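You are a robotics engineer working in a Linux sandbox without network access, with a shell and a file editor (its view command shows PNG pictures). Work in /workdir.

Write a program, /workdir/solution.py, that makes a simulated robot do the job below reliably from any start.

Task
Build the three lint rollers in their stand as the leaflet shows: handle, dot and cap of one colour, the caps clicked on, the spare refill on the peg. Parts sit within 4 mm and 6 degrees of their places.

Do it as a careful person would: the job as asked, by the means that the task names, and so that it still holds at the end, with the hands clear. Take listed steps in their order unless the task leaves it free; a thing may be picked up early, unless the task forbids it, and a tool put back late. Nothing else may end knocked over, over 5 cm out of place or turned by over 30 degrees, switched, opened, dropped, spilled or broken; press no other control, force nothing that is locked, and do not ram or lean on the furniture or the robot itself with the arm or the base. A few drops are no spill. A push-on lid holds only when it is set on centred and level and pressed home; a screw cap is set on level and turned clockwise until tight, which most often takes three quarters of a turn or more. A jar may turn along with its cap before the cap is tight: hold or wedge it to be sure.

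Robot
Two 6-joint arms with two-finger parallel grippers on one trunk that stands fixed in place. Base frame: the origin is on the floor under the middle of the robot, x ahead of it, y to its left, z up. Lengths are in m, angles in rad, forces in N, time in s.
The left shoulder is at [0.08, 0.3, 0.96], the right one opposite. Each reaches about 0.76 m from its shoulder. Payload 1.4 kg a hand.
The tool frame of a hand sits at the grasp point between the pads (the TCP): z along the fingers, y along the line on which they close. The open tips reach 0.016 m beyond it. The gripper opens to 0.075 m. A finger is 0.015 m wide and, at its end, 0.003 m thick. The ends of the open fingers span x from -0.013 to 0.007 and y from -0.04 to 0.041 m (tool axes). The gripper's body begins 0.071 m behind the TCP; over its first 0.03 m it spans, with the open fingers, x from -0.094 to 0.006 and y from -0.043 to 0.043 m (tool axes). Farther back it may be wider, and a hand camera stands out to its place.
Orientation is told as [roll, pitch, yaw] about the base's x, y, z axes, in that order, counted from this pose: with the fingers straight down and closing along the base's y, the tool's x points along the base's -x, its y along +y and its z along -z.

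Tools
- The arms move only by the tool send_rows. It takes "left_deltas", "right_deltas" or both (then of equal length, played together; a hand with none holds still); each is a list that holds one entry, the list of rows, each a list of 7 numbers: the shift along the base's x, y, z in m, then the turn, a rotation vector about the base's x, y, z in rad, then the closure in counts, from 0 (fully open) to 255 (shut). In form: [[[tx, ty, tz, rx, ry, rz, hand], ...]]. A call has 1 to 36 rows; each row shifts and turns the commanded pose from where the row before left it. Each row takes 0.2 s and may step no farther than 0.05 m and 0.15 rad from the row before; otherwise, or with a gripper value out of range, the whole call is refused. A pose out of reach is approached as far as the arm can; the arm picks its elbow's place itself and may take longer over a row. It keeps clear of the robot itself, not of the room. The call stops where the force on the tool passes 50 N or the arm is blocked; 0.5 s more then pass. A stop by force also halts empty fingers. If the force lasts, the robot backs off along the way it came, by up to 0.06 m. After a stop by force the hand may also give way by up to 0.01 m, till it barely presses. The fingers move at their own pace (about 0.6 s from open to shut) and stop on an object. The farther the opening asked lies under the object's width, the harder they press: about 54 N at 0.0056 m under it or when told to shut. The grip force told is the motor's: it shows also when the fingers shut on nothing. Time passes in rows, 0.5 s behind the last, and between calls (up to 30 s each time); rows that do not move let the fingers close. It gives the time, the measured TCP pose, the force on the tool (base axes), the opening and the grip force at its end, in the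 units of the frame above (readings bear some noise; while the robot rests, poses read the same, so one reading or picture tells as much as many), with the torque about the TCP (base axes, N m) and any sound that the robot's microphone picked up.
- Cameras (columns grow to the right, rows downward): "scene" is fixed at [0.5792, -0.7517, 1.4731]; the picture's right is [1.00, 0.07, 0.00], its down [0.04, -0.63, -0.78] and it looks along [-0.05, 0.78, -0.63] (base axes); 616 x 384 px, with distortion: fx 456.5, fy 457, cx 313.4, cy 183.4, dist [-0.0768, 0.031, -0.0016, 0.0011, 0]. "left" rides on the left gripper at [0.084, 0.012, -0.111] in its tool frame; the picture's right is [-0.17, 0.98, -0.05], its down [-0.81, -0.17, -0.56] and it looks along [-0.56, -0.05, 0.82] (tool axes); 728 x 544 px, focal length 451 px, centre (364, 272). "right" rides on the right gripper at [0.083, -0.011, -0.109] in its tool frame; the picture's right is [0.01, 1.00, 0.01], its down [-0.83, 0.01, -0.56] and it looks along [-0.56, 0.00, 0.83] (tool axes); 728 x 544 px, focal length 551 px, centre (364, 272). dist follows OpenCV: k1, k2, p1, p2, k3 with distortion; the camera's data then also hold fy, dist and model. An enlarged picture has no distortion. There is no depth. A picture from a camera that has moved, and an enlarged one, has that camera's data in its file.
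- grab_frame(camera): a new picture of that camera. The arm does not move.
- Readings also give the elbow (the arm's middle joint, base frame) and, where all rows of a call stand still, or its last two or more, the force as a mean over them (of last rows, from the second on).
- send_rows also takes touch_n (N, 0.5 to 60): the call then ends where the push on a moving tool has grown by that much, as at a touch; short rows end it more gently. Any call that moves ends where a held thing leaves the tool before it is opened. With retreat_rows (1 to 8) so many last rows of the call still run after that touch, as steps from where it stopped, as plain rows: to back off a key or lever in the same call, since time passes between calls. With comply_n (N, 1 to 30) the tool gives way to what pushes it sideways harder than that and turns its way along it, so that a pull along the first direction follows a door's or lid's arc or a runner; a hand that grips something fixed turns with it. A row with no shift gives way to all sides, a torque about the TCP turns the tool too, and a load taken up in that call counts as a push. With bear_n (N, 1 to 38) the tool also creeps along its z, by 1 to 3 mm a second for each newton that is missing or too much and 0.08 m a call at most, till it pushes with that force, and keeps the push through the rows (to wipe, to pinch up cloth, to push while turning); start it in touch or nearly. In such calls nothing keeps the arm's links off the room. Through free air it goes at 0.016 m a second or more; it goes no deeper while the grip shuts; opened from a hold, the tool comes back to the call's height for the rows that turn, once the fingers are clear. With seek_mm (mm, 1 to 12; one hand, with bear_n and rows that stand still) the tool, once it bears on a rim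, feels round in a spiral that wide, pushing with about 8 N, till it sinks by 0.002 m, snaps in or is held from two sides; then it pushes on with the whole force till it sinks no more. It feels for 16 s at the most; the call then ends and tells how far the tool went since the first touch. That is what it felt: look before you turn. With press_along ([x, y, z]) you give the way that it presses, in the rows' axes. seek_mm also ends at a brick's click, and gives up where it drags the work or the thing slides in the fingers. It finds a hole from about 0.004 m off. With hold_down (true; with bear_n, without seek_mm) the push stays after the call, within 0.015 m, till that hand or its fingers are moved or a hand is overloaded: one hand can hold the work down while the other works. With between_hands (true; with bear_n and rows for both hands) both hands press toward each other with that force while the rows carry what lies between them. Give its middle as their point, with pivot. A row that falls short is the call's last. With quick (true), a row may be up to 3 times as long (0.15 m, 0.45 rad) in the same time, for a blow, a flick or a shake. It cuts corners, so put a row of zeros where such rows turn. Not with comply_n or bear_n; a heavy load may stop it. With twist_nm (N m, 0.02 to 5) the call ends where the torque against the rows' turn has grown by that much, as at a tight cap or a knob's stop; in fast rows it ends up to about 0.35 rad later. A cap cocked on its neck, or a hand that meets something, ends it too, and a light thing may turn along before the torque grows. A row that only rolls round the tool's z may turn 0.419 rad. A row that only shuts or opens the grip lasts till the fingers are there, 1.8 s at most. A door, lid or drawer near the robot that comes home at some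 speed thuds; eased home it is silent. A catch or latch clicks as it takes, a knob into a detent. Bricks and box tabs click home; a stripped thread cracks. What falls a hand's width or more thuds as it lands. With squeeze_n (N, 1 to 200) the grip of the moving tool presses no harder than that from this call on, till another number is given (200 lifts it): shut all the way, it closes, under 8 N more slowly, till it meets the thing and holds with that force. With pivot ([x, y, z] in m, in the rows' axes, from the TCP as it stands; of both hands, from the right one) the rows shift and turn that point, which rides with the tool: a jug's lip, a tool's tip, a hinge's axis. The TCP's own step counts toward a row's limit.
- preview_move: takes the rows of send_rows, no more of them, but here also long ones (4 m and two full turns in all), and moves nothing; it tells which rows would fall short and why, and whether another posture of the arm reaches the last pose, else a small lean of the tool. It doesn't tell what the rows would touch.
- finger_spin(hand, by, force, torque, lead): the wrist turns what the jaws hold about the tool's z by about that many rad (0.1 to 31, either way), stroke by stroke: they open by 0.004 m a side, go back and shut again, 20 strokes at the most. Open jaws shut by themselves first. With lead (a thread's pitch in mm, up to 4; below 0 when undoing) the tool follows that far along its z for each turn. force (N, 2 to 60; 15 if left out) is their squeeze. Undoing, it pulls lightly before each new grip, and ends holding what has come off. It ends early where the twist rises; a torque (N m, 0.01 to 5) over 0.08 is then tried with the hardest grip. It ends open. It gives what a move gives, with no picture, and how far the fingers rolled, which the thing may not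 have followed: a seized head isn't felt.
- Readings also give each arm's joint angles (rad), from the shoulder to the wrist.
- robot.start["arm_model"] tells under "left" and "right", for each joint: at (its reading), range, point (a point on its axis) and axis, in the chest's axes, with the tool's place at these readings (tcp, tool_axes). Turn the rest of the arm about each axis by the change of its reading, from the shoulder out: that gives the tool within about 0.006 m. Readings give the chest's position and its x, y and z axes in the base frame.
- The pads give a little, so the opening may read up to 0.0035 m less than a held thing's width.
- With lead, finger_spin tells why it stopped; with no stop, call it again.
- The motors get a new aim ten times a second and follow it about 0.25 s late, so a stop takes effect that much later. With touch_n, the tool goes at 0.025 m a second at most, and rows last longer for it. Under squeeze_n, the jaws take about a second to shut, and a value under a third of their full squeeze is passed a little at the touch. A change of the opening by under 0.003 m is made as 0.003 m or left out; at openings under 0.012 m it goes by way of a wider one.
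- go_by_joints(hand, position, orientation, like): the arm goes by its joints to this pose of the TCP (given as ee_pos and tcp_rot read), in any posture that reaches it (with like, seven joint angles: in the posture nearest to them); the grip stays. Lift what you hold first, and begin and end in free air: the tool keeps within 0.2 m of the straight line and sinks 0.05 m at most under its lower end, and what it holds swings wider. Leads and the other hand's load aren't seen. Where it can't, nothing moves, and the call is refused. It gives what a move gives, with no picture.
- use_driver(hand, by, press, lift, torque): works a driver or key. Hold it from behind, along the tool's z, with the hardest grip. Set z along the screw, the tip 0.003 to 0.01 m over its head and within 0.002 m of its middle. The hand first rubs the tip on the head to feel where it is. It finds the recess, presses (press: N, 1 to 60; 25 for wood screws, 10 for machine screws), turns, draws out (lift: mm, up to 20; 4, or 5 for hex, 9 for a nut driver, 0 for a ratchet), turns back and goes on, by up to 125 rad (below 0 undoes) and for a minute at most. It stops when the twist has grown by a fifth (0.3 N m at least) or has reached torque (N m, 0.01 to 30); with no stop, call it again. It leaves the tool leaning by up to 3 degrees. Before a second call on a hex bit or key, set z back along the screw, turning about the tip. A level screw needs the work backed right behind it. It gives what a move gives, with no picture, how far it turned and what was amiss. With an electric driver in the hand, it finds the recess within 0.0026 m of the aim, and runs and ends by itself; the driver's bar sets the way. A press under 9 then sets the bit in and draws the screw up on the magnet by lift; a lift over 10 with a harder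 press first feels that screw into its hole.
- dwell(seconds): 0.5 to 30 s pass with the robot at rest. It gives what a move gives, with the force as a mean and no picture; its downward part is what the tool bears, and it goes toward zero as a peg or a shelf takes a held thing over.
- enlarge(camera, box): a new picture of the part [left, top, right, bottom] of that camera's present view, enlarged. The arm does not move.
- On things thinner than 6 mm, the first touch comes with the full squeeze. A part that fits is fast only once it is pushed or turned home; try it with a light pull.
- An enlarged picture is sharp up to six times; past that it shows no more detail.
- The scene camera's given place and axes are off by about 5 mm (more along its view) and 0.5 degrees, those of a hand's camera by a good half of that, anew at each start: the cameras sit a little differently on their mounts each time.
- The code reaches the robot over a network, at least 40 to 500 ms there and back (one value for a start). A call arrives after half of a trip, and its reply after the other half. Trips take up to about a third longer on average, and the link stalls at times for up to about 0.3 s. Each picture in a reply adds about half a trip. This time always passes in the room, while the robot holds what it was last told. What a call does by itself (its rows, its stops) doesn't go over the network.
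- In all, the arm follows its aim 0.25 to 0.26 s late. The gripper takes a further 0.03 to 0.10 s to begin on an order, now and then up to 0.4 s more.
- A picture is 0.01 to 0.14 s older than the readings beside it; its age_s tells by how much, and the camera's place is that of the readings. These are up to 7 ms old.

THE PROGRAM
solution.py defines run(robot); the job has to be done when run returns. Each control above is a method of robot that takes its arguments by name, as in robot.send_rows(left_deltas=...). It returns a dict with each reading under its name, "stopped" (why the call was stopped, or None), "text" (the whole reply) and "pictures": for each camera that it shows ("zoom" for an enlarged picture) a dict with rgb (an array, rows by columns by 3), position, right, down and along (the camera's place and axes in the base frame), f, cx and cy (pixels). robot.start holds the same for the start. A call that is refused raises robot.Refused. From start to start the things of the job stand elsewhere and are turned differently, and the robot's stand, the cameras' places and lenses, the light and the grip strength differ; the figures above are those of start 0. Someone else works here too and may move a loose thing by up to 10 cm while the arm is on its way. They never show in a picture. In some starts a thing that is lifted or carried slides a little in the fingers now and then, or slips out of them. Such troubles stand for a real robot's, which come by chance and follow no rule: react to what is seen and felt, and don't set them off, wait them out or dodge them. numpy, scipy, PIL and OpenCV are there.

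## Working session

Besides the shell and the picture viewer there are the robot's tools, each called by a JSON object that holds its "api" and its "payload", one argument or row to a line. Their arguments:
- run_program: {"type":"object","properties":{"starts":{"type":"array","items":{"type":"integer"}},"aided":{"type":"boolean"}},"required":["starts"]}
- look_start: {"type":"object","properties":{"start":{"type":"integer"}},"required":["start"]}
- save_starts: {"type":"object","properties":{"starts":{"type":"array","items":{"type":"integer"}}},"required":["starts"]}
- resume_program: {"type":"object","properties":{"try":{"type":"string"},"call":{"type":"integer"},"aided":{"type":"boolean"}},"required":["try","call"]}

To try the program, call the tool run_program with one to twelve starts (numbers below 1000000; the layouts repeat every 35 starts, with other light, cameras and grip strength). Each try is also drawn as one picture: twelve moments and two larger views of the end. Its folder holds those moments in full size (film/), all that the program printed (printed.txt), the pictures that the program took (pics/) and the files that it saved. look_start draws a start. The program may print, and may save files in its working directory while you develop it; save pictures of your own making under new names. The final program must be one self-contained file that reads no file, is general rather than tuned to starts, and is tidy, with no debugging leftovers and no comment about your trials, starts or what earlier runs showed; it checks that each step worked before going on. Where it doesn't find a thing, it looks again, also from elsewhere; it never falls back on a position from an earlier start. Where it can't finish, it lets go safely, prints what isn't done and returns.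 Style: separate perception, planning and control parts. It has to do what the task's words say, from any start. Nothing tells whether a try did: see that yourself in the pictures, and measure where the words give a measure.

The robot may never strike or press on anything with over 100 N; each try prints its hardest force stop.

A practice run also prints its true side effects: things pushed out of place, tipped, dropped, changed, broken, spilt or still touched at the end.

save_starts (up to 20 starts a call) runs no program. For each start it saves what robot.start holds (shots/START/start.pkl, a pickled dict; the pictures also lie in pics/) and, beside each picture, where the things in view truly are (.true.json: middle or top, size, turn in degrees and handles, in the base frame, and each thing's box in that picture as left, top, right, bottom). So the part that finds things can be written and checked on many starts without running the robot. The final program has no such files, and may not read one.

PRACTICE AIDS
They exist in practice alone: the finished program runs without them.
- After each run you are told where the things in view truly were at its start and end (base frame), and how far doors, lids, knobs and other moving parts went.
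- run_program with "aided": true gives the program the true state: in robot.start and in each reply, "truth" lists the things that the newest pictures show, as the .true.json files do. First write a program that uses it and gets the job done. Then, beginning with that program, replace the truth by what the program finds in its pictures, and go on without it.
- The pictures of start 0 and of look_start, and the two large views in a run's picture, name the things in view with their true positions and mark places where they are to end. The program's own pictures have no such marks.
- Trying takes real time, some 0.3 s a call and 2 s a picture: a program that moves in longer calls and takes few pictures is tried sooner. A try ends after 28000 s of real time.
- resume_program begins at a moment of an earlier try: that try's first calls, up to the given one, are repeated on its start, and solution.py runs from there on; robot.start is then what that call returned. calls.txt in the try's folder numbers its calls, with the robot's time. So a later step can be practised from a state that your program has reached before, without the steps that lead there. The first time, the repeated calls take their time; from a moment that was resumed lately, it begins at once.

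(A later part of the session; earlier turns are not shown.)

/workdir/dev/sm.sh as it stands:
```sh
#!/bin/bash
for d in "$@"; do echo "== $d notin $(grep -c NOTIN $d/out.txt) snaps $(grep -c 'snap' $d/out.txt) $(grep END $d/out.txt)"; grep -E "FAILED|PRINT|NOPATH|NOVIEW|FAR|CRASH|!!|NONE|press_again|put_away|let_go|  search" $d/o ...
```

{"api": "run_program", "payload": {
  "starts": [55,56,57,59,63,64,97,106,108,114,121],
  "aided": true
}}

```text
start 55: the program ran to its end; ended at 1357 s after 481 calls; force stops 0; side effects: none; picture: runs/026_start55/film.png
truly, at the start (base frame, m): orange roller handle middle [0.519, 0.264, 0.773], turned -93.0 degrees; roller drum middle [0.402, -0.316, 0.797], turned 122.0 degrees; lint refill middle [0.43, -0.229, 0.797], turned 17.0 degrees; teal roller handle middle [0.515, 0.19, 0.773], turned -93.0 degrees; roller drum middle [0.542, -0.248, 0.797], turned 91.0 degrees; lint refill middle [0.6, -0.178, 0.797], turned -125.0 degrees; blue roller handle middle [0.522, 0.338, 0.773], turned -93.0 degrees; roller drum middle [0.638, -0.228, 0.797], turned -73.0 degrees; lint refill middle [0.569, -0.327, 0.797], turned -142.0 degrees; lint refill middle [0.681, -0.366, 0.794], turned -5.0 degrees; orange end cap middle [0.457, 0.01, 0.756], turned -64.0 degrees; teal end cap middle [0.42, 0.097, 0.756], turned 171.0 degrees; blue end cap middle [0.428, -0.145, 0.756], turned 0.0 degrees; folded blue t-shirt middle [0.52, -0.482, 0.771]; folded blue t-shirt middle [0.515, -0.476, 0.751]; roller parts board middle [0.526, 0.006, 0.758], turned -93.0 degrees
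truly, at the end (base frame, m): orange roller handle middle [0.566, 0.108, 0.863], turned -78.0 degrees; lint refill middle [0.567, 0.108, 0.908], turned 55.0 degrees; teal roller handle middle [0.563, 0.039, 0.863], turned -82.0 degrees; lint refill middle [0.564, 0.04, 0.908], turned -107.0 degrees; blue roller handle middle [0.559, -0.03, 0.863], turned -90.0 degrees; lint refill middle [0.557, -0.099, 0.809], turned -97.0 degrees; lint refill middle [0.558, -0.03, 0.908], turned 24.0 degrees; orange end cap middle [0.566, 0.108, 0.966], turned -76.0 degrees; teal end cap middle [0.563, 0.039, 0.966], turned 133.0 degrees; blue end cap middle [0.559, -0.03, 0.966], turned 7.0 degrees; label middle [0.561, 0.49, 0.817], turned -93.0 degrees; folded blue t-shirt middle [0.52, -0.482, 0.771]; folded blue t-shirt middle [0.515, -0.476, 0.751]; label feeder middle [0.616, 0.487, 0.779], turned -93.0 degrees

start 56: the program crashed; ended at 981 s after 293 calls; force stops 0; side effects: none; picture: runs/026_start56/film.png
truly, at the start (base frame, m): orange roller handle middle [0.47, 0.131, 0.773], turned -101.0 degrees; roller drum middle [0.543, -0.413, 0.798], turned -118.0 degrees; lint refill middle [0.322, -0.309, 0.798], turned -95.0 degrees; teal roller handle middle [0.46, 0.067, 0.775], turned -96.0 degrees; roller drum middle [0.601, -0.408, 0.793], turned 34.0 degrees; lint refill middle [0.523, -0.337, 0.798], turned -76.0 degrees; blue roller handle middle [0.475, 0.211, 0.775], turned -96.0 degrees; roller drum middle [0.43, -0.286, 0.798], turned -51.0 degrees; lint refill middle [0.299, -0.428, 0.798], turned 133.0 degrees; lint refill middle [0.45, -0.429, 0.798], turned -166.0 degrees; orange end cap middle [0.385, -0.047, 0.758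], turned -54.0 degrees; teal end cap middle [0.573, -0.216, 0.758], turned 154.0 degrees; blue end cap middle [0.387, -0.116, 0.758], turned -86.0 degrees; folded blue t-shirt middle [0.414, -0.597, 0.774]; folded blue t-shirt middle [0.408, -0.591, 0.754]; roller parts board middle [0.461, -0.113, 0.76], turned -96.0 degrees
truly, at the end (base frame, m): orange roller handle middle [0.505, -0.016, 0.862], turned -86.0 degrees; roller drum middle [0.505, -0.015, 0.907], turned -95.0 degrees; lint refill middle [0.504, -0.015, 0.907], turned -61.0 degrees; teal roller handle middle [0.498, -0.083, 0.862], turned -110.0 degrees; roller drum middle [0.498, -0.083, 0.907], turned 80.0 degrees; lint refill middle [0.525, -0.339, 0.798], turned -75.0 degrees; blue roller handle middle [0.491, -0.151, 0.862], turned -126.0 degrees; roller drum middle [0.491, -0.15, 0.907], turned -21.0 degrees; lint refill middle [0.45, -0.429, 0.798], turned -166.0 degrees; orange end cap middle [0.385, -0.047, 0.758], turned -54.0 degrees; teal end cap middle [0.573, -0.216, 0.758], turned 154.0 degrees; label middle [0.523, 0.368, 0.82], turned -96.0 degrees; label feeder middle [0.578, 0.362, 0.782], turned -96.0 degrees; roller stand middle [0.49, -0.116, 0.777], turned -96.0 degrees; roller parts board middle [0.461, -0.113, 0.76], turned -96.0 degrees; folded blue t-shirt middle [0.414, -0.597, 0.774]
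Traceback (most recent call last):
  File "solution.py", line 2315, in run
    hook.run(robot,globals(),prepare)
    ~~~~~~~~^^^^^^^^^^^^^^^^^^^^^^^^^
  File "/workdir/dev/hook.py", line 63, in run
    job.run()
    ~~~~~~~^^
  File "solution.py", line 2285, in run
    self.build()
    ~~~~~~~~~~^^
  File "solution.py", line 2276, in build
    self.fill(seat)
    ~~~~~~~~~^^^^^^
  File "/workdir/dev/hook.py", line 10, in g
    x=f(*a,**k)
  File "solution.py", line 2231, in fill
    self.advance(seat)
    ~~~~~~~~~~~~^^^^^^
  File "solution.py", line 2313, in advance
    adv(s,seat)
    ~~~^^^^^^^^
  File "solution.py", line 2205, in advance
    self.carry_out(carry, seat, goal)
    ~~~~~~~~~~~~~~^^^^^^^^^^^^^^^^^^^
  File "solution.py", line 2212, in carry_out
    self.hands.take(carry)
    ~~~~~~~~~~~~~~~^^^^^^^
  File "solution.py", line 1916, in take
    scout.study(scout.scene_picture(body.pose[:3, 3], 0.3), scout.picture(arm))
    ~~~~~~~~~~~^^^^^^^^^^^^^^^^^^^^^^^^^^^^^^^^^^^^^^^^^^^^^^^^^^^^^^^^^^^^^^^^
  File "solution.py", line 1766, in study
    seen += observe(self.world, picture)
            ~~~~~~~^^^^^^^^^^^^^^^^^^^^^
  File "/workdir/dev/hook.py", line 11, in g
    if post: post(x,*a,**k)
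             ~~~~^^^^^^^^^^
  File "/workdir/dev/hook.py", line 35, in post_obs
    r.log('   pic',p.camera,' '.join(map(nm,seen)),*(['MISS',*[f"{nm(b)}:{st['q'][b].quality:.2f}" for b in miss]] if miss else []),*(['MOVED',*mv] if mv else []),*te)
                                                                          ^^^^^^^^^^^^^^^^^^
AttributeError: 'NoneType' object has no attribute 'quality'

start 57: the program ran to its end; ended at 1378 s after 469 calls; force stops 0; side effects: none; picture: runs/026_start57/film.png
truly, at the start (base frame, m): orange roller handle middle [0.426, 0.222, 0.769], turned -87.0 degrees; roller drum middle [0.513, -0.326, 0.793], turned -54.0 degrees; lint refill middle [0.37, -0.32, 0.793], turned 56.0 degrees; teal roller handle middle [0.43, 0.147, 0.769], turned -87.0 degrees; roller drum middle [0.612, -0.271, 0.793], turned -149.0 degrees; lint refill middle [0.467, -0.368, 0.793], turned 139.0 degrees; blue roller handle middle [0.421, 0.297, 0.769], turned -87.0 degrees; roller drum middle [0.483, -0.271, 0.793], turned 113.0 degrees; lint refill middle [0.362, -0.385, 0.793], turned 104.0 degrees; lint refill middle [0.587, -0.384, 0.793], turned 109.0 degrees; orange end cap middle [0.403, -0.015, 0.751], turned -4.0 degrees; teal end cap middle [0.337, -0.108, 0.751], turned 73.0 degrees; blue end cap middle [0.353, 0.041, 0.751], turned -90.0 degrees; folded blue t-shirt middle [0.507, -0.522, 0.766]; folded blue t-shirt middle [0.501, -0.516, 0.747]; label middle [0.444, 0.449, 0.813], turned -87.0 degrees
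truly, at the end (base frame, m): orange roller handle middle [0.49, 0.071, 0.859], turned -78.0 degrees; lint refill middle [0.493, 0.0, 0.905], turned 85.0 degrees; teal roller handle middle [0.494, 0.001, 0.859], turned -88.0 degrees; lint refill middle [0.496, -0.069, 0.905], turned -148.0 degrees; blue roller handle middle [0.498, -0.069, 0.859], turned -126.0 degrees; lint refill middle [0.502, -0.138, 0.805], turned -122.0 degrees; lint refill middle [0.488, 0.07, 0.905], turned -176.0 degrees; orange end cap middle [0.49, 0.071, 0.964], turned 4.0 degrees; teal end cap middle [0.494, 0.001, 0.964], turned 82.0 degrees; blue end cap middle [0.498, -0.069, 0.964], turned -112.0 degrees; label middle [0.444, 0.449, 0.813], turned -87.0 degrees; label feeder middle [0.499, 0.452, 0.775], turned -87.0 degrees; folded blue t-shirt middle [0.507, -0.522, 0.766]; folded blue t-shirt middle [0.501, -0.516, 0.747]

start 59: the program ran to its end; ended at 1257 s after 464 calls; force stops 0; side effects: none; picture: runs/026_start59/film.png
truly, at the start (base frame, m): orange roller handle middle [0.531, 0.173, 0.772], turned -94.0 degrees; roller drum middle [0.414, -0.258, 0.796], turned -154.0 degrees; lint refill middle [0.39, -0.379, 0.796], turned -132.0 degrees; teal roller handle middle [0.526, 0.099, 0.772], turned -94.0 degrees; roller drum middle [0.588, -0.324, 0.796], turned 112.0 degrees; lint refill middle [0.462, -0.428, 0.796], turned 175.0 degrees; blue roller handle middle [0.535, 0.247, 0.772], turned -94.0 degrees; roller drum middle [0.638, -0.363, 0.796], turned -134.0 degrees; lint refill middle [0.538, -0.394, 0.796], turned 76.0 degrees; lint refill middle [0.504, -0.296, 0.796], turned 83.0 degrees; orange end cap middle [0.447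, 0.044, 0.754], turned 160.0 degrees; teal end cap middle [0.655, -0.283, 0.754], turned 145.0 degrees; blue end cap middle [0.466, -0.037, 0.754], turned -2.0 degrees; folded blue t-shirt middle [0.472, -0.583, 0.77]; folded blue t-shirt middle [0.465, -0.577, 0.75]; roller parts board middle [0.535, -0.084, 0.756], turned -94.0 degrees
truly, at the end (base frame, m): orange roller handle middle [0.576, 0.017, 0.861], turned -62.0 degrees; lint refill middle [0.564, -0.19, 0.808], turned -137.0 degrees; teal roller handle middle [0.571, -0.052, 0.861], turned -106.0 degrees; lint refill middle [0.568, -0.121, 0.906], turned 149.0 degrees; blue roller handle middle [0.567, -0.121, 0.861], turned -121.0 degrees; lint refill middle [0.575, 0.018, 0.906], turned 166.0 degrees; lint refill middle [0.572, -0.053, 0.906], turned 150.0 degrees; orange end cap middle [0.576, 0.017, 0.965], turned 146.0 degrees; teal end cap middle [0.571, -0.052, 0.965], turned 174.0 degrees; blue end cap middle [0.567, -0.121, 0.965], turned -9.0 degrees; label middle [0.576, 0.399, 0.816], turned -94.0 degrees; folded blue t-shirt middle [0.472, -0.583, 0.77]; label feeder middle [0.631, 0.395, 0.778], turned -94.0 degrees
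truly, parts that move: mailer right inner wall turns from 90 (shut) to 0 (open) degrees: -0 at the start, -0 to -0 on the way, -0 at the end

start 63: the program ran to its end; ended at 1584 s after 510 calls; force stops 0; side effects: none; picture: runs/026_start63/film.png
truly, at the start (base frame, m): orange roller handle middle [0.51, 0.288, 0.764], turned -97.0 degrees; roller drum middle [0.418, -0.29, 0.787], turned -11.0 degrees; lint refill middle [0.541, -0.273, 0.787], turned 147.0 degrees; teal roller handle middle [0.492, 0.148, 0.764], turned -97.0 degrees; roller drum middle [0.31, -0.424, 0.75], turned 177.0 degrees; lint refill middle [0.419, -0.352, 0.787], turned 31.0 degrees; blue roller handle middle [0.501, 0.218, 0.764], turned -97.0 degrees; roller drum middle [0.658, -0.384, 0.75], turned 87.0 degrees; lint refill middle [0.598, -0.325, 0.787], turned 85.0 degrees; lint refill middle [0.556, -0.206, 0.787], turned 179.0 degrees; orange end cap middle [0.393, -0.017, 0.747], turned 64.0 degrees; teal end cap middle [0.338, -0.177, 0.747], turned 163.0 degrees; blue end cap middle [0.414, 0.072, 0.747], turned -75.0 degrees; folded blue t-shirt middle [0.498, -0.52, 0.763]; folded blue t-shirt middle [0.492, -0.515, 0.743]; label middle [0.561, 0.452, 0.809], turned -97.0 degrees
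truly, at the end (base frame, m): orange roller handle middle [0.534, 0.066, 0.849], turned -79.0 degrees; lint refill middle [0.519, -0.065, 0.892], turned 172.0 degrees; teal roller handle middle [0.527, 0.001, 0.849], turned -93.0 degrees; lint refill middle [0.511, -0.13, 0.798], turned 35.0 degrees; blue roller handle middle [0.519, -0.065, 0.849], turned -94.0 degrees; lint refill middle [0.534, 0.065, 0.892], turned 140.0 degrees; lint refill middle [0.526, 0.0, 0.892], turned -120.0 degrees; orange end cap middle [0.534, 0.066, 0.948], turned 139.0 degrees; teal end cap middle [0.527, 0.001, 0.948], turned -173.0 degrees; blue end cap middle [0.519, -0.065, 0.948], turned -90.0 degrees; label middle [0.561, 0.452, 0.809], turned -97.0 degrees; folded blue t-shirt middle [0.498, -0.52, 0.763]; folded blue t-shirt middle [0.492, -0.515, 0.743]; label feeder middle [0.615, 0.446, 0.771], turned -97.0 degrees

start 64: the program ran to its end; ended at 1584 s after 545 calls; force stops 0; side effects: none; picture: runs/026_start64/film.png
truly, at the start (base frame, m): orange roller handle middle [0.421, 0.083, 0.778], turned -96.0 degrees; roller drum middle [0.448, -0.412, 0.801], turned 32.0 degrees; lint refill middle [0.281, -0.417, 0.801], turned -34.0 degrees; teal roller handle middle [0.428, 0.152, 0.778], turned -96.0 degrees; roller drum middle [0.281, -0.333, 0.801], turned 140.0 degrees; lint refill middle [0.348, -0.411, 0.801], turned 69.0 degrees; blue roller handle middle [0.435, 0.229, 0.776], turned -90.0 degrees; roller drum middle [0.382, -0.279, 0.801], turned -56.0 degrees; lint refill middle [0.328, -0.354, 0.801], turned 108.0 degrees; lint refill middle [0.517, -0.371, 0.801], turned -11.0 degrees; orange end cap middle [0.303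, -0.228, 0.762], turned 81.0 degrees; teal end cap middle [0.312, -0.081, 0.762], turned -21.0 degrees; blue end cap middle [0.339, 0.025, 0.762], turned -138.0 degrees; folded blue t-shirt middle [0.393, -0.602, 0.778]; folded blue t-shirt middle [0.386, -0.597, 0.758]; label middle [0.483, 0.39, 0.824], turned -96.0 degrees
truly, at the end (base frame, m): orange roller handle middle [0.466, 0.003, 0.863], turned -82.0 degrees; lint refill middle [0.447, -0.192, 0.812], turned -64.0 degrees; teal roller handle middle [0.459, -0.062, 0.863], turned -111.0 degrees; lint refill middle [0.452, -0.127, 0.905], turned -179.0 degrees; blue roller handle middle [0.453, -0.127, 0.863], turned -124.0 degrees; lint refill middle [0.458, -0.062, 0.905], turned -164.0 degrees; lint refill middle [0.467, 0.003, 0.905], turned 56.0 degrees; orange end cap middle [0.466, 0.003, 0.961], turned 111.0 degrees; teal end cap middle [0.459, -0.062, 0.961], turned -82.0 degrees; blue end cap middle [0.453, -0.127, 0.961], turned -162.0 degrees; label middle [0.483, 0.39, 0.824], turned -96.0 degrees; label feeder middle [0.538, 0.385, 0.786], turned -96.0 degrees; roller stand middle [0.451, -0.094, 0.78], turned -96.0 degrees; roller parts board middle [0.423, -0.091, 0.763], turned -96.0 degrees; folded blue t-shirt middle [0.393, -0.602, 0.778]; folded blue t-shirt middle [0.386, -0.597, 0.758]

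start 97: the program ran to its end; ended at 1478 s after 464 calls; force stops 0; side effects: none; picture: runs/026_start97/film.png
truly, at the start (base frame, m): orange roller handle middle [0.432, 0.111, 0.769], turned -93.0 degrees; roller drum middle [0.346, -0.334, 0.792], turned 101.0 degrees; lint refill middle [0.562, -0.297, 0.792], turned 54.0 degrees; teal roller handle middle [0.436, 0.184, 0.769], turned -93.0 degrees; roller drum middle [0.467, -0.28, 0.792], turned -121.0 degrees; lint refill middle [0.406, -0.37, 0.792], turned -63.0 degrees; blue roller handle middle [0.44, 0.256, 0.769], turned -93.0 degrees; roller drum middle [0.527, -0.405, 0.792], turned -174.0 degrees; lint refill middle [0.374, -0.259, 0.792], turned -99.0 degrees; lint refill middle [0.466, -0.384, 0.792], turned 117.0 degrees; orange end cap middle [0.325, -0.133, 0.751], turned -35.0 degrees; teal end cap middle [0.378, -0.047, 0.751], turned 39.0 degrees; blue end cap middle [0.332, 0.054, 0.751], turned 168.0 degrees; roller parts board middle [0.443, -0.068, 0.753], turned -93.0 degrees; roller stand middle [0.472, -0.07, 0.771], turned -93.0 degrees; label middle [0.479, 0.416, 0.813], turned -93.0 degrees
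truly, at the end (base frame, m): orange roller handle middle [0.481, 0.032, 0.856], turned -82.0 degrees; lint refill middle [0.477, -0.037, 0.9], turned 85.0 degrees; teal roller handle middle [0.478, -0.036, 0.856], turned -87.0 degrees; lint refill middle [0.472, -0.171, 0.804], turned -57.0 degrees; blue roller handle middle [0.475, -0.103, 0.856], turned -109.0 degrees; lint refill middle [0.48, 0.032, 0.9], turned -76.0 degrees; lint refill middle [0.474, -0.104, 0.9], turned 140.0 degrees; orange end cap middle [0.481, 0.032, 0.957], turned -21.0 degrees; teal end cap middle [0.478, -0.036, 0.957], turned 32.0 degrees; blue end cap middle [0.475, -0.103, 0.957], turned 145.0 degrees; label middle [0.479, 0.416, 0.813], turned -93.0 degrees; label feeder middle [0.534, 0.413, 0.775], turned -93.0 degrees; roller stand middle [0.471, -0.069, 0.771], turned -93.0 degrees; roller parts board middle [0.443, -0.068, 0.753], turned -93.0 degrees; folded blue t-shirt middle [0.457, -0.571, 0.767]

start 106: the program ran to its end; ended at 1285 s after 445 calls; force stops 0; side effects: none; picture: runs/026_start106/film.png
truly, at the start (base frame, m): orange roller handle middle [0.554, 0.097, 0.765], turned -89.0 degrees; roller drum middle [0.46, -0.414, 0.791], turned -148.0 degrees; lint refill middle [0.363, -0.514, 0.791], turned 54.0 degrees; teal roller handle middle [0.538, 0.014, 0.767], turned -97.0 degrees; roller drum middle [0.52, -0.379, 0.791], turned 122.0 degrees; lint refill middle [0.491, -0.497, 0.791], turned 22.0 degrees; blue roller handle middle [0.555, 0.16, 0.767], turned -97.0 degrees; roller drum middle [0.622, -0.421, 0.791], turned 176.0 degrees; lint refill middle [0.53, -0.449, 0.791], turned 18.0 degrees; lint refill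 middle [0.645, -0.454, 0.791], turned -89.0 degrees; teal end cap middle [0.487, -0.072, 0.749], turned -78.0 degrees; blue end cap middle [0.483, -0.144, 0.749], turned -46.0 degrees; folded blue t-shirt middle [0.485, -0.671, 0.765]; folded blue t-shirt middle [0.479, -0.664, 0.745]; label middle [0.604, 0.312, 0.811], turned -97.0 degrees; roller parts board middle [0.537, -0.168, 0.751], turned -97.0 degrees
truly, at the end (base frame, m): orange roller handle middle [0.583, -0.07, 0.856], turned -89.0 degrees; lint refill middle [0.56, -0.275, 0.802], turned 76.0 degrees; teal roller handle middle [0.575, -0.138, 0.856], turned -112.0 degrees; roller drum middle [0.582, -0.071, 0.9], turned -157.0 degrees; lint refill middle [0.574, -0.137, 0.9], turned 17.0 degrees; blue roller handle middle [0.566, -0.206, 0.856], turned -92.0 degrees; lint refill middle [0.567, -0.206, 0.9], turned 41.0 degrees; lint refill middle [0.582, -0.071, 0.9], turned -39.0 degrees; orange end cap middle [0.583, -0.07, 0.958], turned -76.0 degrees; teal end cap middle [0.575, -0.138, 0.958], turned -86.0 degrees; blue end cap middle [0.566, -0.206, 0.958], turned -61.0 degrees; label middle [0.604, 0.312, 0.811], turned -97.0 degrees; roller stand middle [0.566, -0.172, 0.769], turned -97.0 degrees; roller parts board middle [0.537, -0.168, 0.751], turned -97.0 degrees; label feeder middle [0.659, 0.306, 0.773], turned -97.0 degrees

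start 108: the program ran to its end; ended at 2141 s after 647 calls; force stops 0; side effects: none; picture: runs/026_start108/film.png
truly, at the start (base frame, m): orange roller handle middle [0.565, 0.314, 0.768], turned -90.0 degrees; roller drum middle [0.659, -0.215, 0.791], turned -54.0 degrees; lint refill middle [0.437, -0.261, 0.791], turned -38.0 degrees; teal roller handle middle [0.565, 0.242, 0.768], turned -90.0 degrees; roller drum middle [0.544, -0.245, 0.791], turned -76.0 degrees; lint refill middle [0.615, -0.246, 0.791], turned 53.0 degrees; blue roller handle middle [0.566, 0.387, 0.768], turned -90.0 degrees; roller drum middle [0.574, -0.187, 0.791], turned 155.0 degrees; lint refill middle [0.47, -0.186, 0.791], turned -120.0 degrees; lint refill middle [0.723, -0.241, 0.791], turned -178.0 degrees; orange end cap middle [0.697, -0.023, 0.751], turned 100.0 degrees; teal end cap middle [0.494, 0.19, 0.751], turned 7.0 degrees; blue end cap middle [0.501, 0.061, 0.751], turned 180.0 degrees; folded blue t-shirt middle [0.623, -0.433, 0.766]; folded blue t-shirt middle [0.616, -0.429, 0.747]; dispatch carton right flap middle [0.2, -0.716, 0.721], turned to 5.0 degrees (shut -90.0, open 60.0)
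truly, at the end (base frame, m): orange roller handle middle [0.618, 0.164, 0.855], turned -108.0 degrees; lint refill middle [0.618, 0.096, 0.899], turned -7.0 degrees; teal roller handle middle [0.617, 0.096, 0.855], turned -115.0 degrees; lint refill middle [0.617, 0.028, 0.899], turned 73.0 degrees; blue roller handle middle [0.617, 0.028, 0.855], turned -96.0 degrees; lint refill middle [0.619, 0.164, 0.899], turned -84.0 degrees; lint refill middle [0.617, -0.039, 0.803], turned -154.0 degrees; orange end cap middle [0.618, 0.164, 0.956], turned 145.0 degrees; teal end cap middle [0.617, 0.096, 0.956], turned -14.0 degrees; blue end cap middle [0.617, 0.028, 0.956], turned 172.0 degrees; folded blue t-shirt middle [0.623, -0.433, 0.766]; folded blue t-shirt middle [0.616, -0.429, 0.747]
truly, parts that move: dispatch carton right flap turns from -90 (shut) to 60 (open) degrees: 5 at the start, 5 to 5 on the way, 5 at the end; dispatch carton front flap turns from -90 (shut) to 60 (open) degrees: 6 at the start, 6 to 6 on the way, 6 at the end

start 114: the program ran to its end; ended at 1472 s after 466 calls; force stops 0; side effects: none; picture: runs/026_start114/film.png
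truly, at the start (base frame, m): orange roller handle middle [0.516, 0.127, 0.775], turned -95.0 degrees; roller drum middle [0.445, -0.214, 0.798], turned 142.0 degrees; lint refill middle [0.383, -0.384, 0.798], turned 164.0 degrees; teal roller handle middle [0.53, 0.269, 0.775], turned -95.0 degrees; roller drum middle [0.621, -0.292, 0.798], turned 33.0 degrees; lint refill middle [0.439, -0.363, 0.798], turned 90.0 degrees; blue roller handle middle [0.523, 0.198, 0.775], turned -95.0 degrees; roller drum middle [0.723, -0.257, 0.763], turned -90.0 degrees; lint refill middle [0.536, -0.281, 0.798], turned -77.0 degrees; lint refill middle [0.563, -0.352, 0.798], turned -53.0 degrees; orange end cap middle [0.421, 0.03, 0.758], turned -76.0 degrees; teal end cap middle [0.626, -0.125, 0.758], turned 56.0 degrees; blue end cap middle [0.443, -0.019, 0.758], turned -87.0 degrees; folded blue t-shirt middle [0.457, -0.546, 0.774]; folded blue t-shirt middle [0.45, -0.542, 0.754]; roller parts board middle [0.519, -0.05, 0.76], turned -95.0 degrees
truly, at the end (base frame, m): orange roller handle middle [0.562, 0.046, 0.861], turned -63.0 degrees; lint refill middle [0.549, -0.086, 0.904], turned 135.0 degrees; teal roller handle middle [0.555, -0.02, 0.861], turned -111.0 degrees; roller drum middle [0.555, -0.02, 0.904], turned 77.0 degrees; lint refill middle [0.543, -0.152, 0.809], turned 91.0 degrees; blue roller handle middle [0.549, -0.086, 0.861], turned -88.0 degrees; lint refill middle [0.554, -0.021, 0.904], turned -61.0 degrees; lint refill middle [0.56, 0.046, 0.904], turned -45.0 degrees; orange end cap middle [0.562, 0.046, 0.96], turned -76.0 degrees; teal end cap middle [0.621, -0.059, 0.758], turned 54.0 degrees; blue end cap middle [0.549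, -0.086, 0.96], turned -94.0 degrees; label middle [0.576, 0.432, 0.82], turned -95.0 degrees; folded blue t-shirt middle [0.457, -0.546, 0.774]; folded blue t-shirt middle [0.45, -0.542, 0.754]; label feeder middle [0.631, 0.427, 0.782], turned -95.0 degrees

start 121: the program ran to its end; ended at 1343 s after 462 calls; force stops 0; side effects: none; picture: runs/026_start121/film.png
truly, at the start (base frame, m): orange roller handle middle [0.557, 0.147, 0.766], turned -95.0 degrees; roller drum middle [0.405, -0.262, 0.789], turned 114.0 degrees; lint refill middle [0.661, -0.332, 0.789], turned -33.0 degrees; teal roller handle middle [0.551, 0.075, 0.766], turned -95.0 degrees; roller drum middle [0.411, -0.415, 0.789], turned -10.0 degrees; lint refill middle [0.537, -0.284, 0.789], turned 122.0 degrees; blue roller handle middle [0.563, 0.218, 0.766], turned -95.0 degrees; roller drum middle [0.603, -0.291, 0.789], turned 120.0 degrees; lint refill middle [0.499, -0.377, 0.789], turned -90.0 degrees; lint refill middle [0.573, -0.371, 0.789], turned 164.0 degrees; orange end cap middle [0.465, -0.094, 0.749], turned 71.0 degrees; teal end cap middle [0.461, -0.009, 0.749], turned -12.0 degrees; blue end cap middle [0.45, -0.205, 0.749], turned -72.0 degrees; folded blue t-shirt middle [0.505, -0.607, 0.765]; folded blue t-shirt middle [0.501, -0.6, 0.745]; roller parts board middle [0.556, -0.102, 0.751], turned -95.0 degrees
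truly, at the end (base frame, m): orange roller handle middle [0.597, -0.006, 0.853], turned -104.0 degrees; lint refill middle [0.591, -0.073, 0.896], turned -6.0 degrees; teal roller handle middle [0.592, -0.072, 0.853], turned -63.0 degrees; lint refill middle [0.598, -0.006, 0.896], turned 180.0 degrees; blue roller handle middle [0.586, -0.139, 0.853], turned -119.0 degrees; lint refill middle [0.58, -0.204, 0.801], turned -7.0 degrees; lint refill middle [0.586, -0.138, 0.896], turned -172.0 degrees; orange end cap middle [0.597, -0.006, 0.953], turned 100.0 degrees; teal end cap middle [0.592, -0.072, 0.953], turned -19.0 degrees; blue end cap middle [0.586, -0.139, 0.953], turned -27.0 degrees; label middle [0.608, 0.38, 0.811], turned -95.0 degrees
```

```bash
cd /workdir; ls runs | tail -30; dev/sm.sh runs/026_* | cut -c1-200 | head -150
```

```text
022_start21
022_start22
022_start23
022_start24
022_start25
022_start26
022_start27
022_start28
022_start29
023_start27
023_start29
023_start55
023_start56
023_start57
023_start58
023_start60
023_start62
024_start27
025_start27
026_start106
026_start108
026_start114
026_start121
026_start55
026_start56
026_start57
026_start59
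026_start63
026_start64
026_start97
== runs/026_start106 notin 0 snaps 3 [445 1285s] END real 1879 cpu 147 done 13 MB 257
== runs/026_start108 notin 0 snaps 3 [647 2141s] END real 3716 cpu 902 done 13 MB 361
[128 471s] PRINT the left handle: the handle has slid in the fingers
== runs/026_start114 notin 0 snaps 2 [466 1472s] END real 2164 cpu 191 done 12 MB 295
[370 1158s] PRINT the middle cap: the cap is not seen between the fingers
[377 1184s] PRINT the middle cap: no longer in place: cap
[377 1184s]   search 
[386 1213s]   plan NONE
[386 1213s] PRINT the middle cap: no way was found to bring its part there
[386 1213s] FAILED the middle cap
[453 1413s]   plan NONE
[453 1413s] PRINT the middle cap: no way was found to bring its part there
[453 1413s] FAILED the middle cap
[459 1440s]   plan NONE
[459 1440s] PRINT the middle cap: no way was found to bring its part there
[459 1440s] FAILED the middle cap
[466 1472s] PRINT Not done: the middle cap
== runs/026_start121 notin 0 snaps 3 [462 1343s] END real 2300 cpu 292 done 13 MB 264
== runs/026_start55 notin 0 snaps 3 [481 1357s] END real 2004 cpu 149 done 13 MB 278
[131 391s] !! STAND BELIEF MOVED 2 [0.008 0.064 0.    0.    0.    0.152]
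[137 412s] PRINT the right handle: the seat is not seen where it was
[147 442s] PRINT the right handle: no longer in place: stand
[342 990s] PRINT the left cap: no longer in place: cap
[342 990s]   search 
== runs/026_start56 notin 0 snaps 0 [293 981s] END real 1471 cpu 141 done 7 MB 287
[276 919s] !! stopped in row 8 (right hand): the held thing left the tool; the commanded pose is now the measured one None
[277 920s] PRINT the right arm stopped (stopped in row 8 (right hand): the held thing left the tool; the commanded pose is now the
[278 924s] PRINT the middle refill: the refill slipped out of the fingers
[278 924s] !! STAND BELIEF MOVED 7 [-0.005 -0.031  0.     0.     0.     0.288]
[278 924s]   search 
[293 981s] PRINT Not done: the middle refill, the right refill, the left cap, the middle cap, the right cap, the spare refill
[293 981s] CRASH Traceback (most recent call last):
== runs/026_start57 notin 0 snaps 3 [469 1378s] END real 2053 cpu 196 done 13 MB 249
[271 797s]   NOPATH left [ 1.117  0.894  1.192 -0.257  1.545  0.006]
[429 1250s] !! STAND BELIEF MOVED 12 [-0.025 -0.057  0.     0.     0.     0.205]
[435 1270s] PRINT the spare refill: the seat is not seen where it was
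[444 1296s] PRINT the spare refill: no longer in place: stand
== runs/026_start59 notin 0 snaps 3 [464 1257s] END real 1855 cpu 141 done 13 MB 258
== runs/026_start63 notin 0 snaps 3 [510 1584s] END real 2297 cpu 249 done 13 MB 375
== runs/026_start64 notin 0 snaps 3 [545 1584s] END real 2381 cpu 224 done 13 MB 362
== runs/026_start97 notin 0 snaps 3 [464 1477s] END real 2250 cpu 172 done 13 MB 248
```

```bash
cd /workdir; wc -l dev/src/*.py; cat dev/src/h_job.py
```

```text
   358 dev/src/a_geometry.py
   236 dev/src/b_estimate.py
   432 dev/src/c_vision.py
   527 dev/src/d_planning.py
   156 dev/src/e_control.py
   143 dev/src/f_scout.py
   253 dev/src/g_handling.py
   174 dev/src/h_job.py
  2279 total
# ======================================================================================================
# Job
# ======================================================================================================

MOVES_PER_SEAT = 16
PASSES = 3
TIME_LIMIT = 7000  # s


class Job:
    def __init__(self, robot):
        self.world = World(robot.start)
        self.driver = Driver(robot, self.world)
        self.scout = Scout(robot, self.world, self.driver)
        self.hands = Hands(self.world, self.driver, self.scout)
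        self.seats = leaflet_steps()

    def held_parts(self):
        """The parts in the hands. One that has left its hand is lost."""
        held = [body for arm in self.world.arms.values() for body in self.world.carried(arm)]
        for body in held:
            if not self.driver.holds_something(body.carrier):
                self.scout.lose(body)
        return [body for body in held if body in self.world.bodies]

    def parts_for(self, seat):
        """The parts that may go on the seat; only the one in hand, if there is one."""
        parts = [part for part in self.world.present(seat.kind) if not isinstance(part.carrier, Body)]
        if seat.dot is not None:
            match = parts_by_dot(self.world, seat.kind, self.scout.dots).get(seat.dot)
            parts = [part for part in parts if part is match]
        return [part for part in parts if part.carrier] or parts

    def inspect(self, seat, body, watcher, height):
        """Sees whether a part that was let go so high over its seat is on it, and whether it is home."""
        world, scout = self.world, self.scout
        self.hands.unsettle(seat)
        for rise in (0, height) if height > 0.01 else (0,):
            place = pose(seat.middle * MM * world.scale + rise * Z)
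            world.put(body, place, spread((0.7, 0.7, 6), 0.5), seat.base(world))
            if watcher and body in scout.look(watcher) or scout.is_there(body):
                seat.part = body
                seat.done = seat.holds(world, body) and (seat.kind != "cap" or self.driver.heard_click())
                return
        seat.part = None
        scout.lose(body)

    def fit(self, seat, carry):
        driver, arm, body = self.driver, carry.arm, carry.body
        self.hands.bring(carry)
        try:
            self.hands.insert(seat, carry)
        finally:
            height = seat.offset(self.world, body)[2]
            if seat.kind == "cap" and driver.heard_click() and driver.holds_something(arm):
                driver.open(arm, carry.put.opening)
            self.hands.withdraw(arm, carry.put)
            if not driver.holds_something(arm):
                self.inspect(seat, body, self.world.other(arm), height)

    def advance(self, seat):
        """Does the next thing that brings a part to the seat."""
        world, scout, hands = self.world, self.scout, self.hands
        for body in self.held_parts():
            if seat.part or body not in self.parts_for(seat) or body.misses > MOST_MISSES:
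                hands.put_away(body)
        scout.check([body for body in world.carried(None) if body.misses > 1 or body in self.parts_for(seat)])
        if seat.part:
            hands.press_again(seat)
            self.inspect(seat, seat.part, None, seat.offset(world, seat.part)[2])
            return
        if scout.last_seen is not None or not self.parts_for(seat):
            scout.search()
            if seat.kind in missing_kinds(world) and seat.tried:
                self.inspect(seat, world.add(seat.kind, pose(), np.zeros(6)), None, 0)
                scout.last_seen = None
                if seat.part:
                    return
        if not self.parts_for(seat):
            raise Impasse("its part is nowhere to be seen")
        goal = seat.station(world)
        carry = plan_next(world, self.parts_for(seat), goal)
        if carry.arm is None:
            raise Impasse("no way was found to bring its part there")
        try:
            self.carry_out(carry, seat, goal)
        except Setback:
            carry.arm.shunned.append((carry.take or carry.put).postures[0])
            raise

    def carry_out(self, carry, seat, goal):
        if carry.take:
            self.hands.take(carry)
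            if carry.body in self.parts_for(seat):
                return  # to plan again with the grip as it has turned out
        if carry.put.station is goal:
            seat.tried = True
            self.fit(seat, carry)
        elif carry.put.station.in_air:
            self.hands.hand_over(carry, goal)
        else:
            self.hands.set_down(carry)

    def fill(self, seat):
        self.driver.sounds = ""
        for arm in self.world.arms.values():
            arm.shunned.clear()
        for _ in range(MOVES_PER_SEAT):
            if seat.done or self.driver.reply["t"] > TIME_LIMIT:
                return
            try:
                self.advance(seat)
            except Setback as setback:
                print(f"{seat.name}: {setback}")
                if isinstance(setback, Impasse):
                    return

    def review(self):
        """Looks the whole stand over, and reopens the seats whose parts are not home."""
        world, scout, seen = self.world, self.scout, []
        for arm in world.arms.values():
            self.driver.rest(world.other(arm))
            seen += scout.study(scout.view(arm, world.on_stand(130 * Z), elevation=0.5, distance=0.4))
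        for seat in self.seats:
            if seat.done and seat.kind in ("refill", "cap"):
                if seat.part in seen or scout.is_there(seat.part):
                    seat.done = seat.holds(world, seat.part, above=0.004)
                else:
                    scout.lose(seat.part)
                    seat.part, seat.done = None, False

    def clear_hands(self):
        for body in self.held_parts():
            try:
                self.hands.put_away(body)
            except Impasse:
                self.hands.let_go(body)
        for arm in 2 * list(self.world.arms.values()):
            self.driver.rest(arm)

    def fetch_early(self):
        """Brings forward the parts that lie where the rollers would be in the way."""
        for body in self.held_parts():
            self.hands.put_away(body)
        for body in self.world.carried(None):
            carry = plan_fetching(self.world, body) if body.kind not in ("stand", "handle") else Carry(np.inf)
            if carry.arm:
                self.hands.take(carry)
                self.hands.set_down(carry)

    def build(self):
        """Fills the seats in their order; what the review finds amiss is taken up again."""
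        persist(self.fetch_early)
        for _ in range(PASSES):
            for seat in self.seats:
                if seat.after is None or seat.after.done:
                    self.fill(seat)
            persist(self.clear_hands)
            persist(self.review)
            if all(seat.done for seat in self.seats):
                return

    def run(self):
        try:
            if persist(self.scout.calibrate) and persist(self.scout.search):
                self.build()
        finally:
            persist(self.clear_hands)
            open_seats = [seat.name for seat in self.seats if not seat.done]
            print("Not done: " + ", ".join(open_seats) if open_seats else "All parts are in their places.")


def run(robot):
    Job(robot).run()
```

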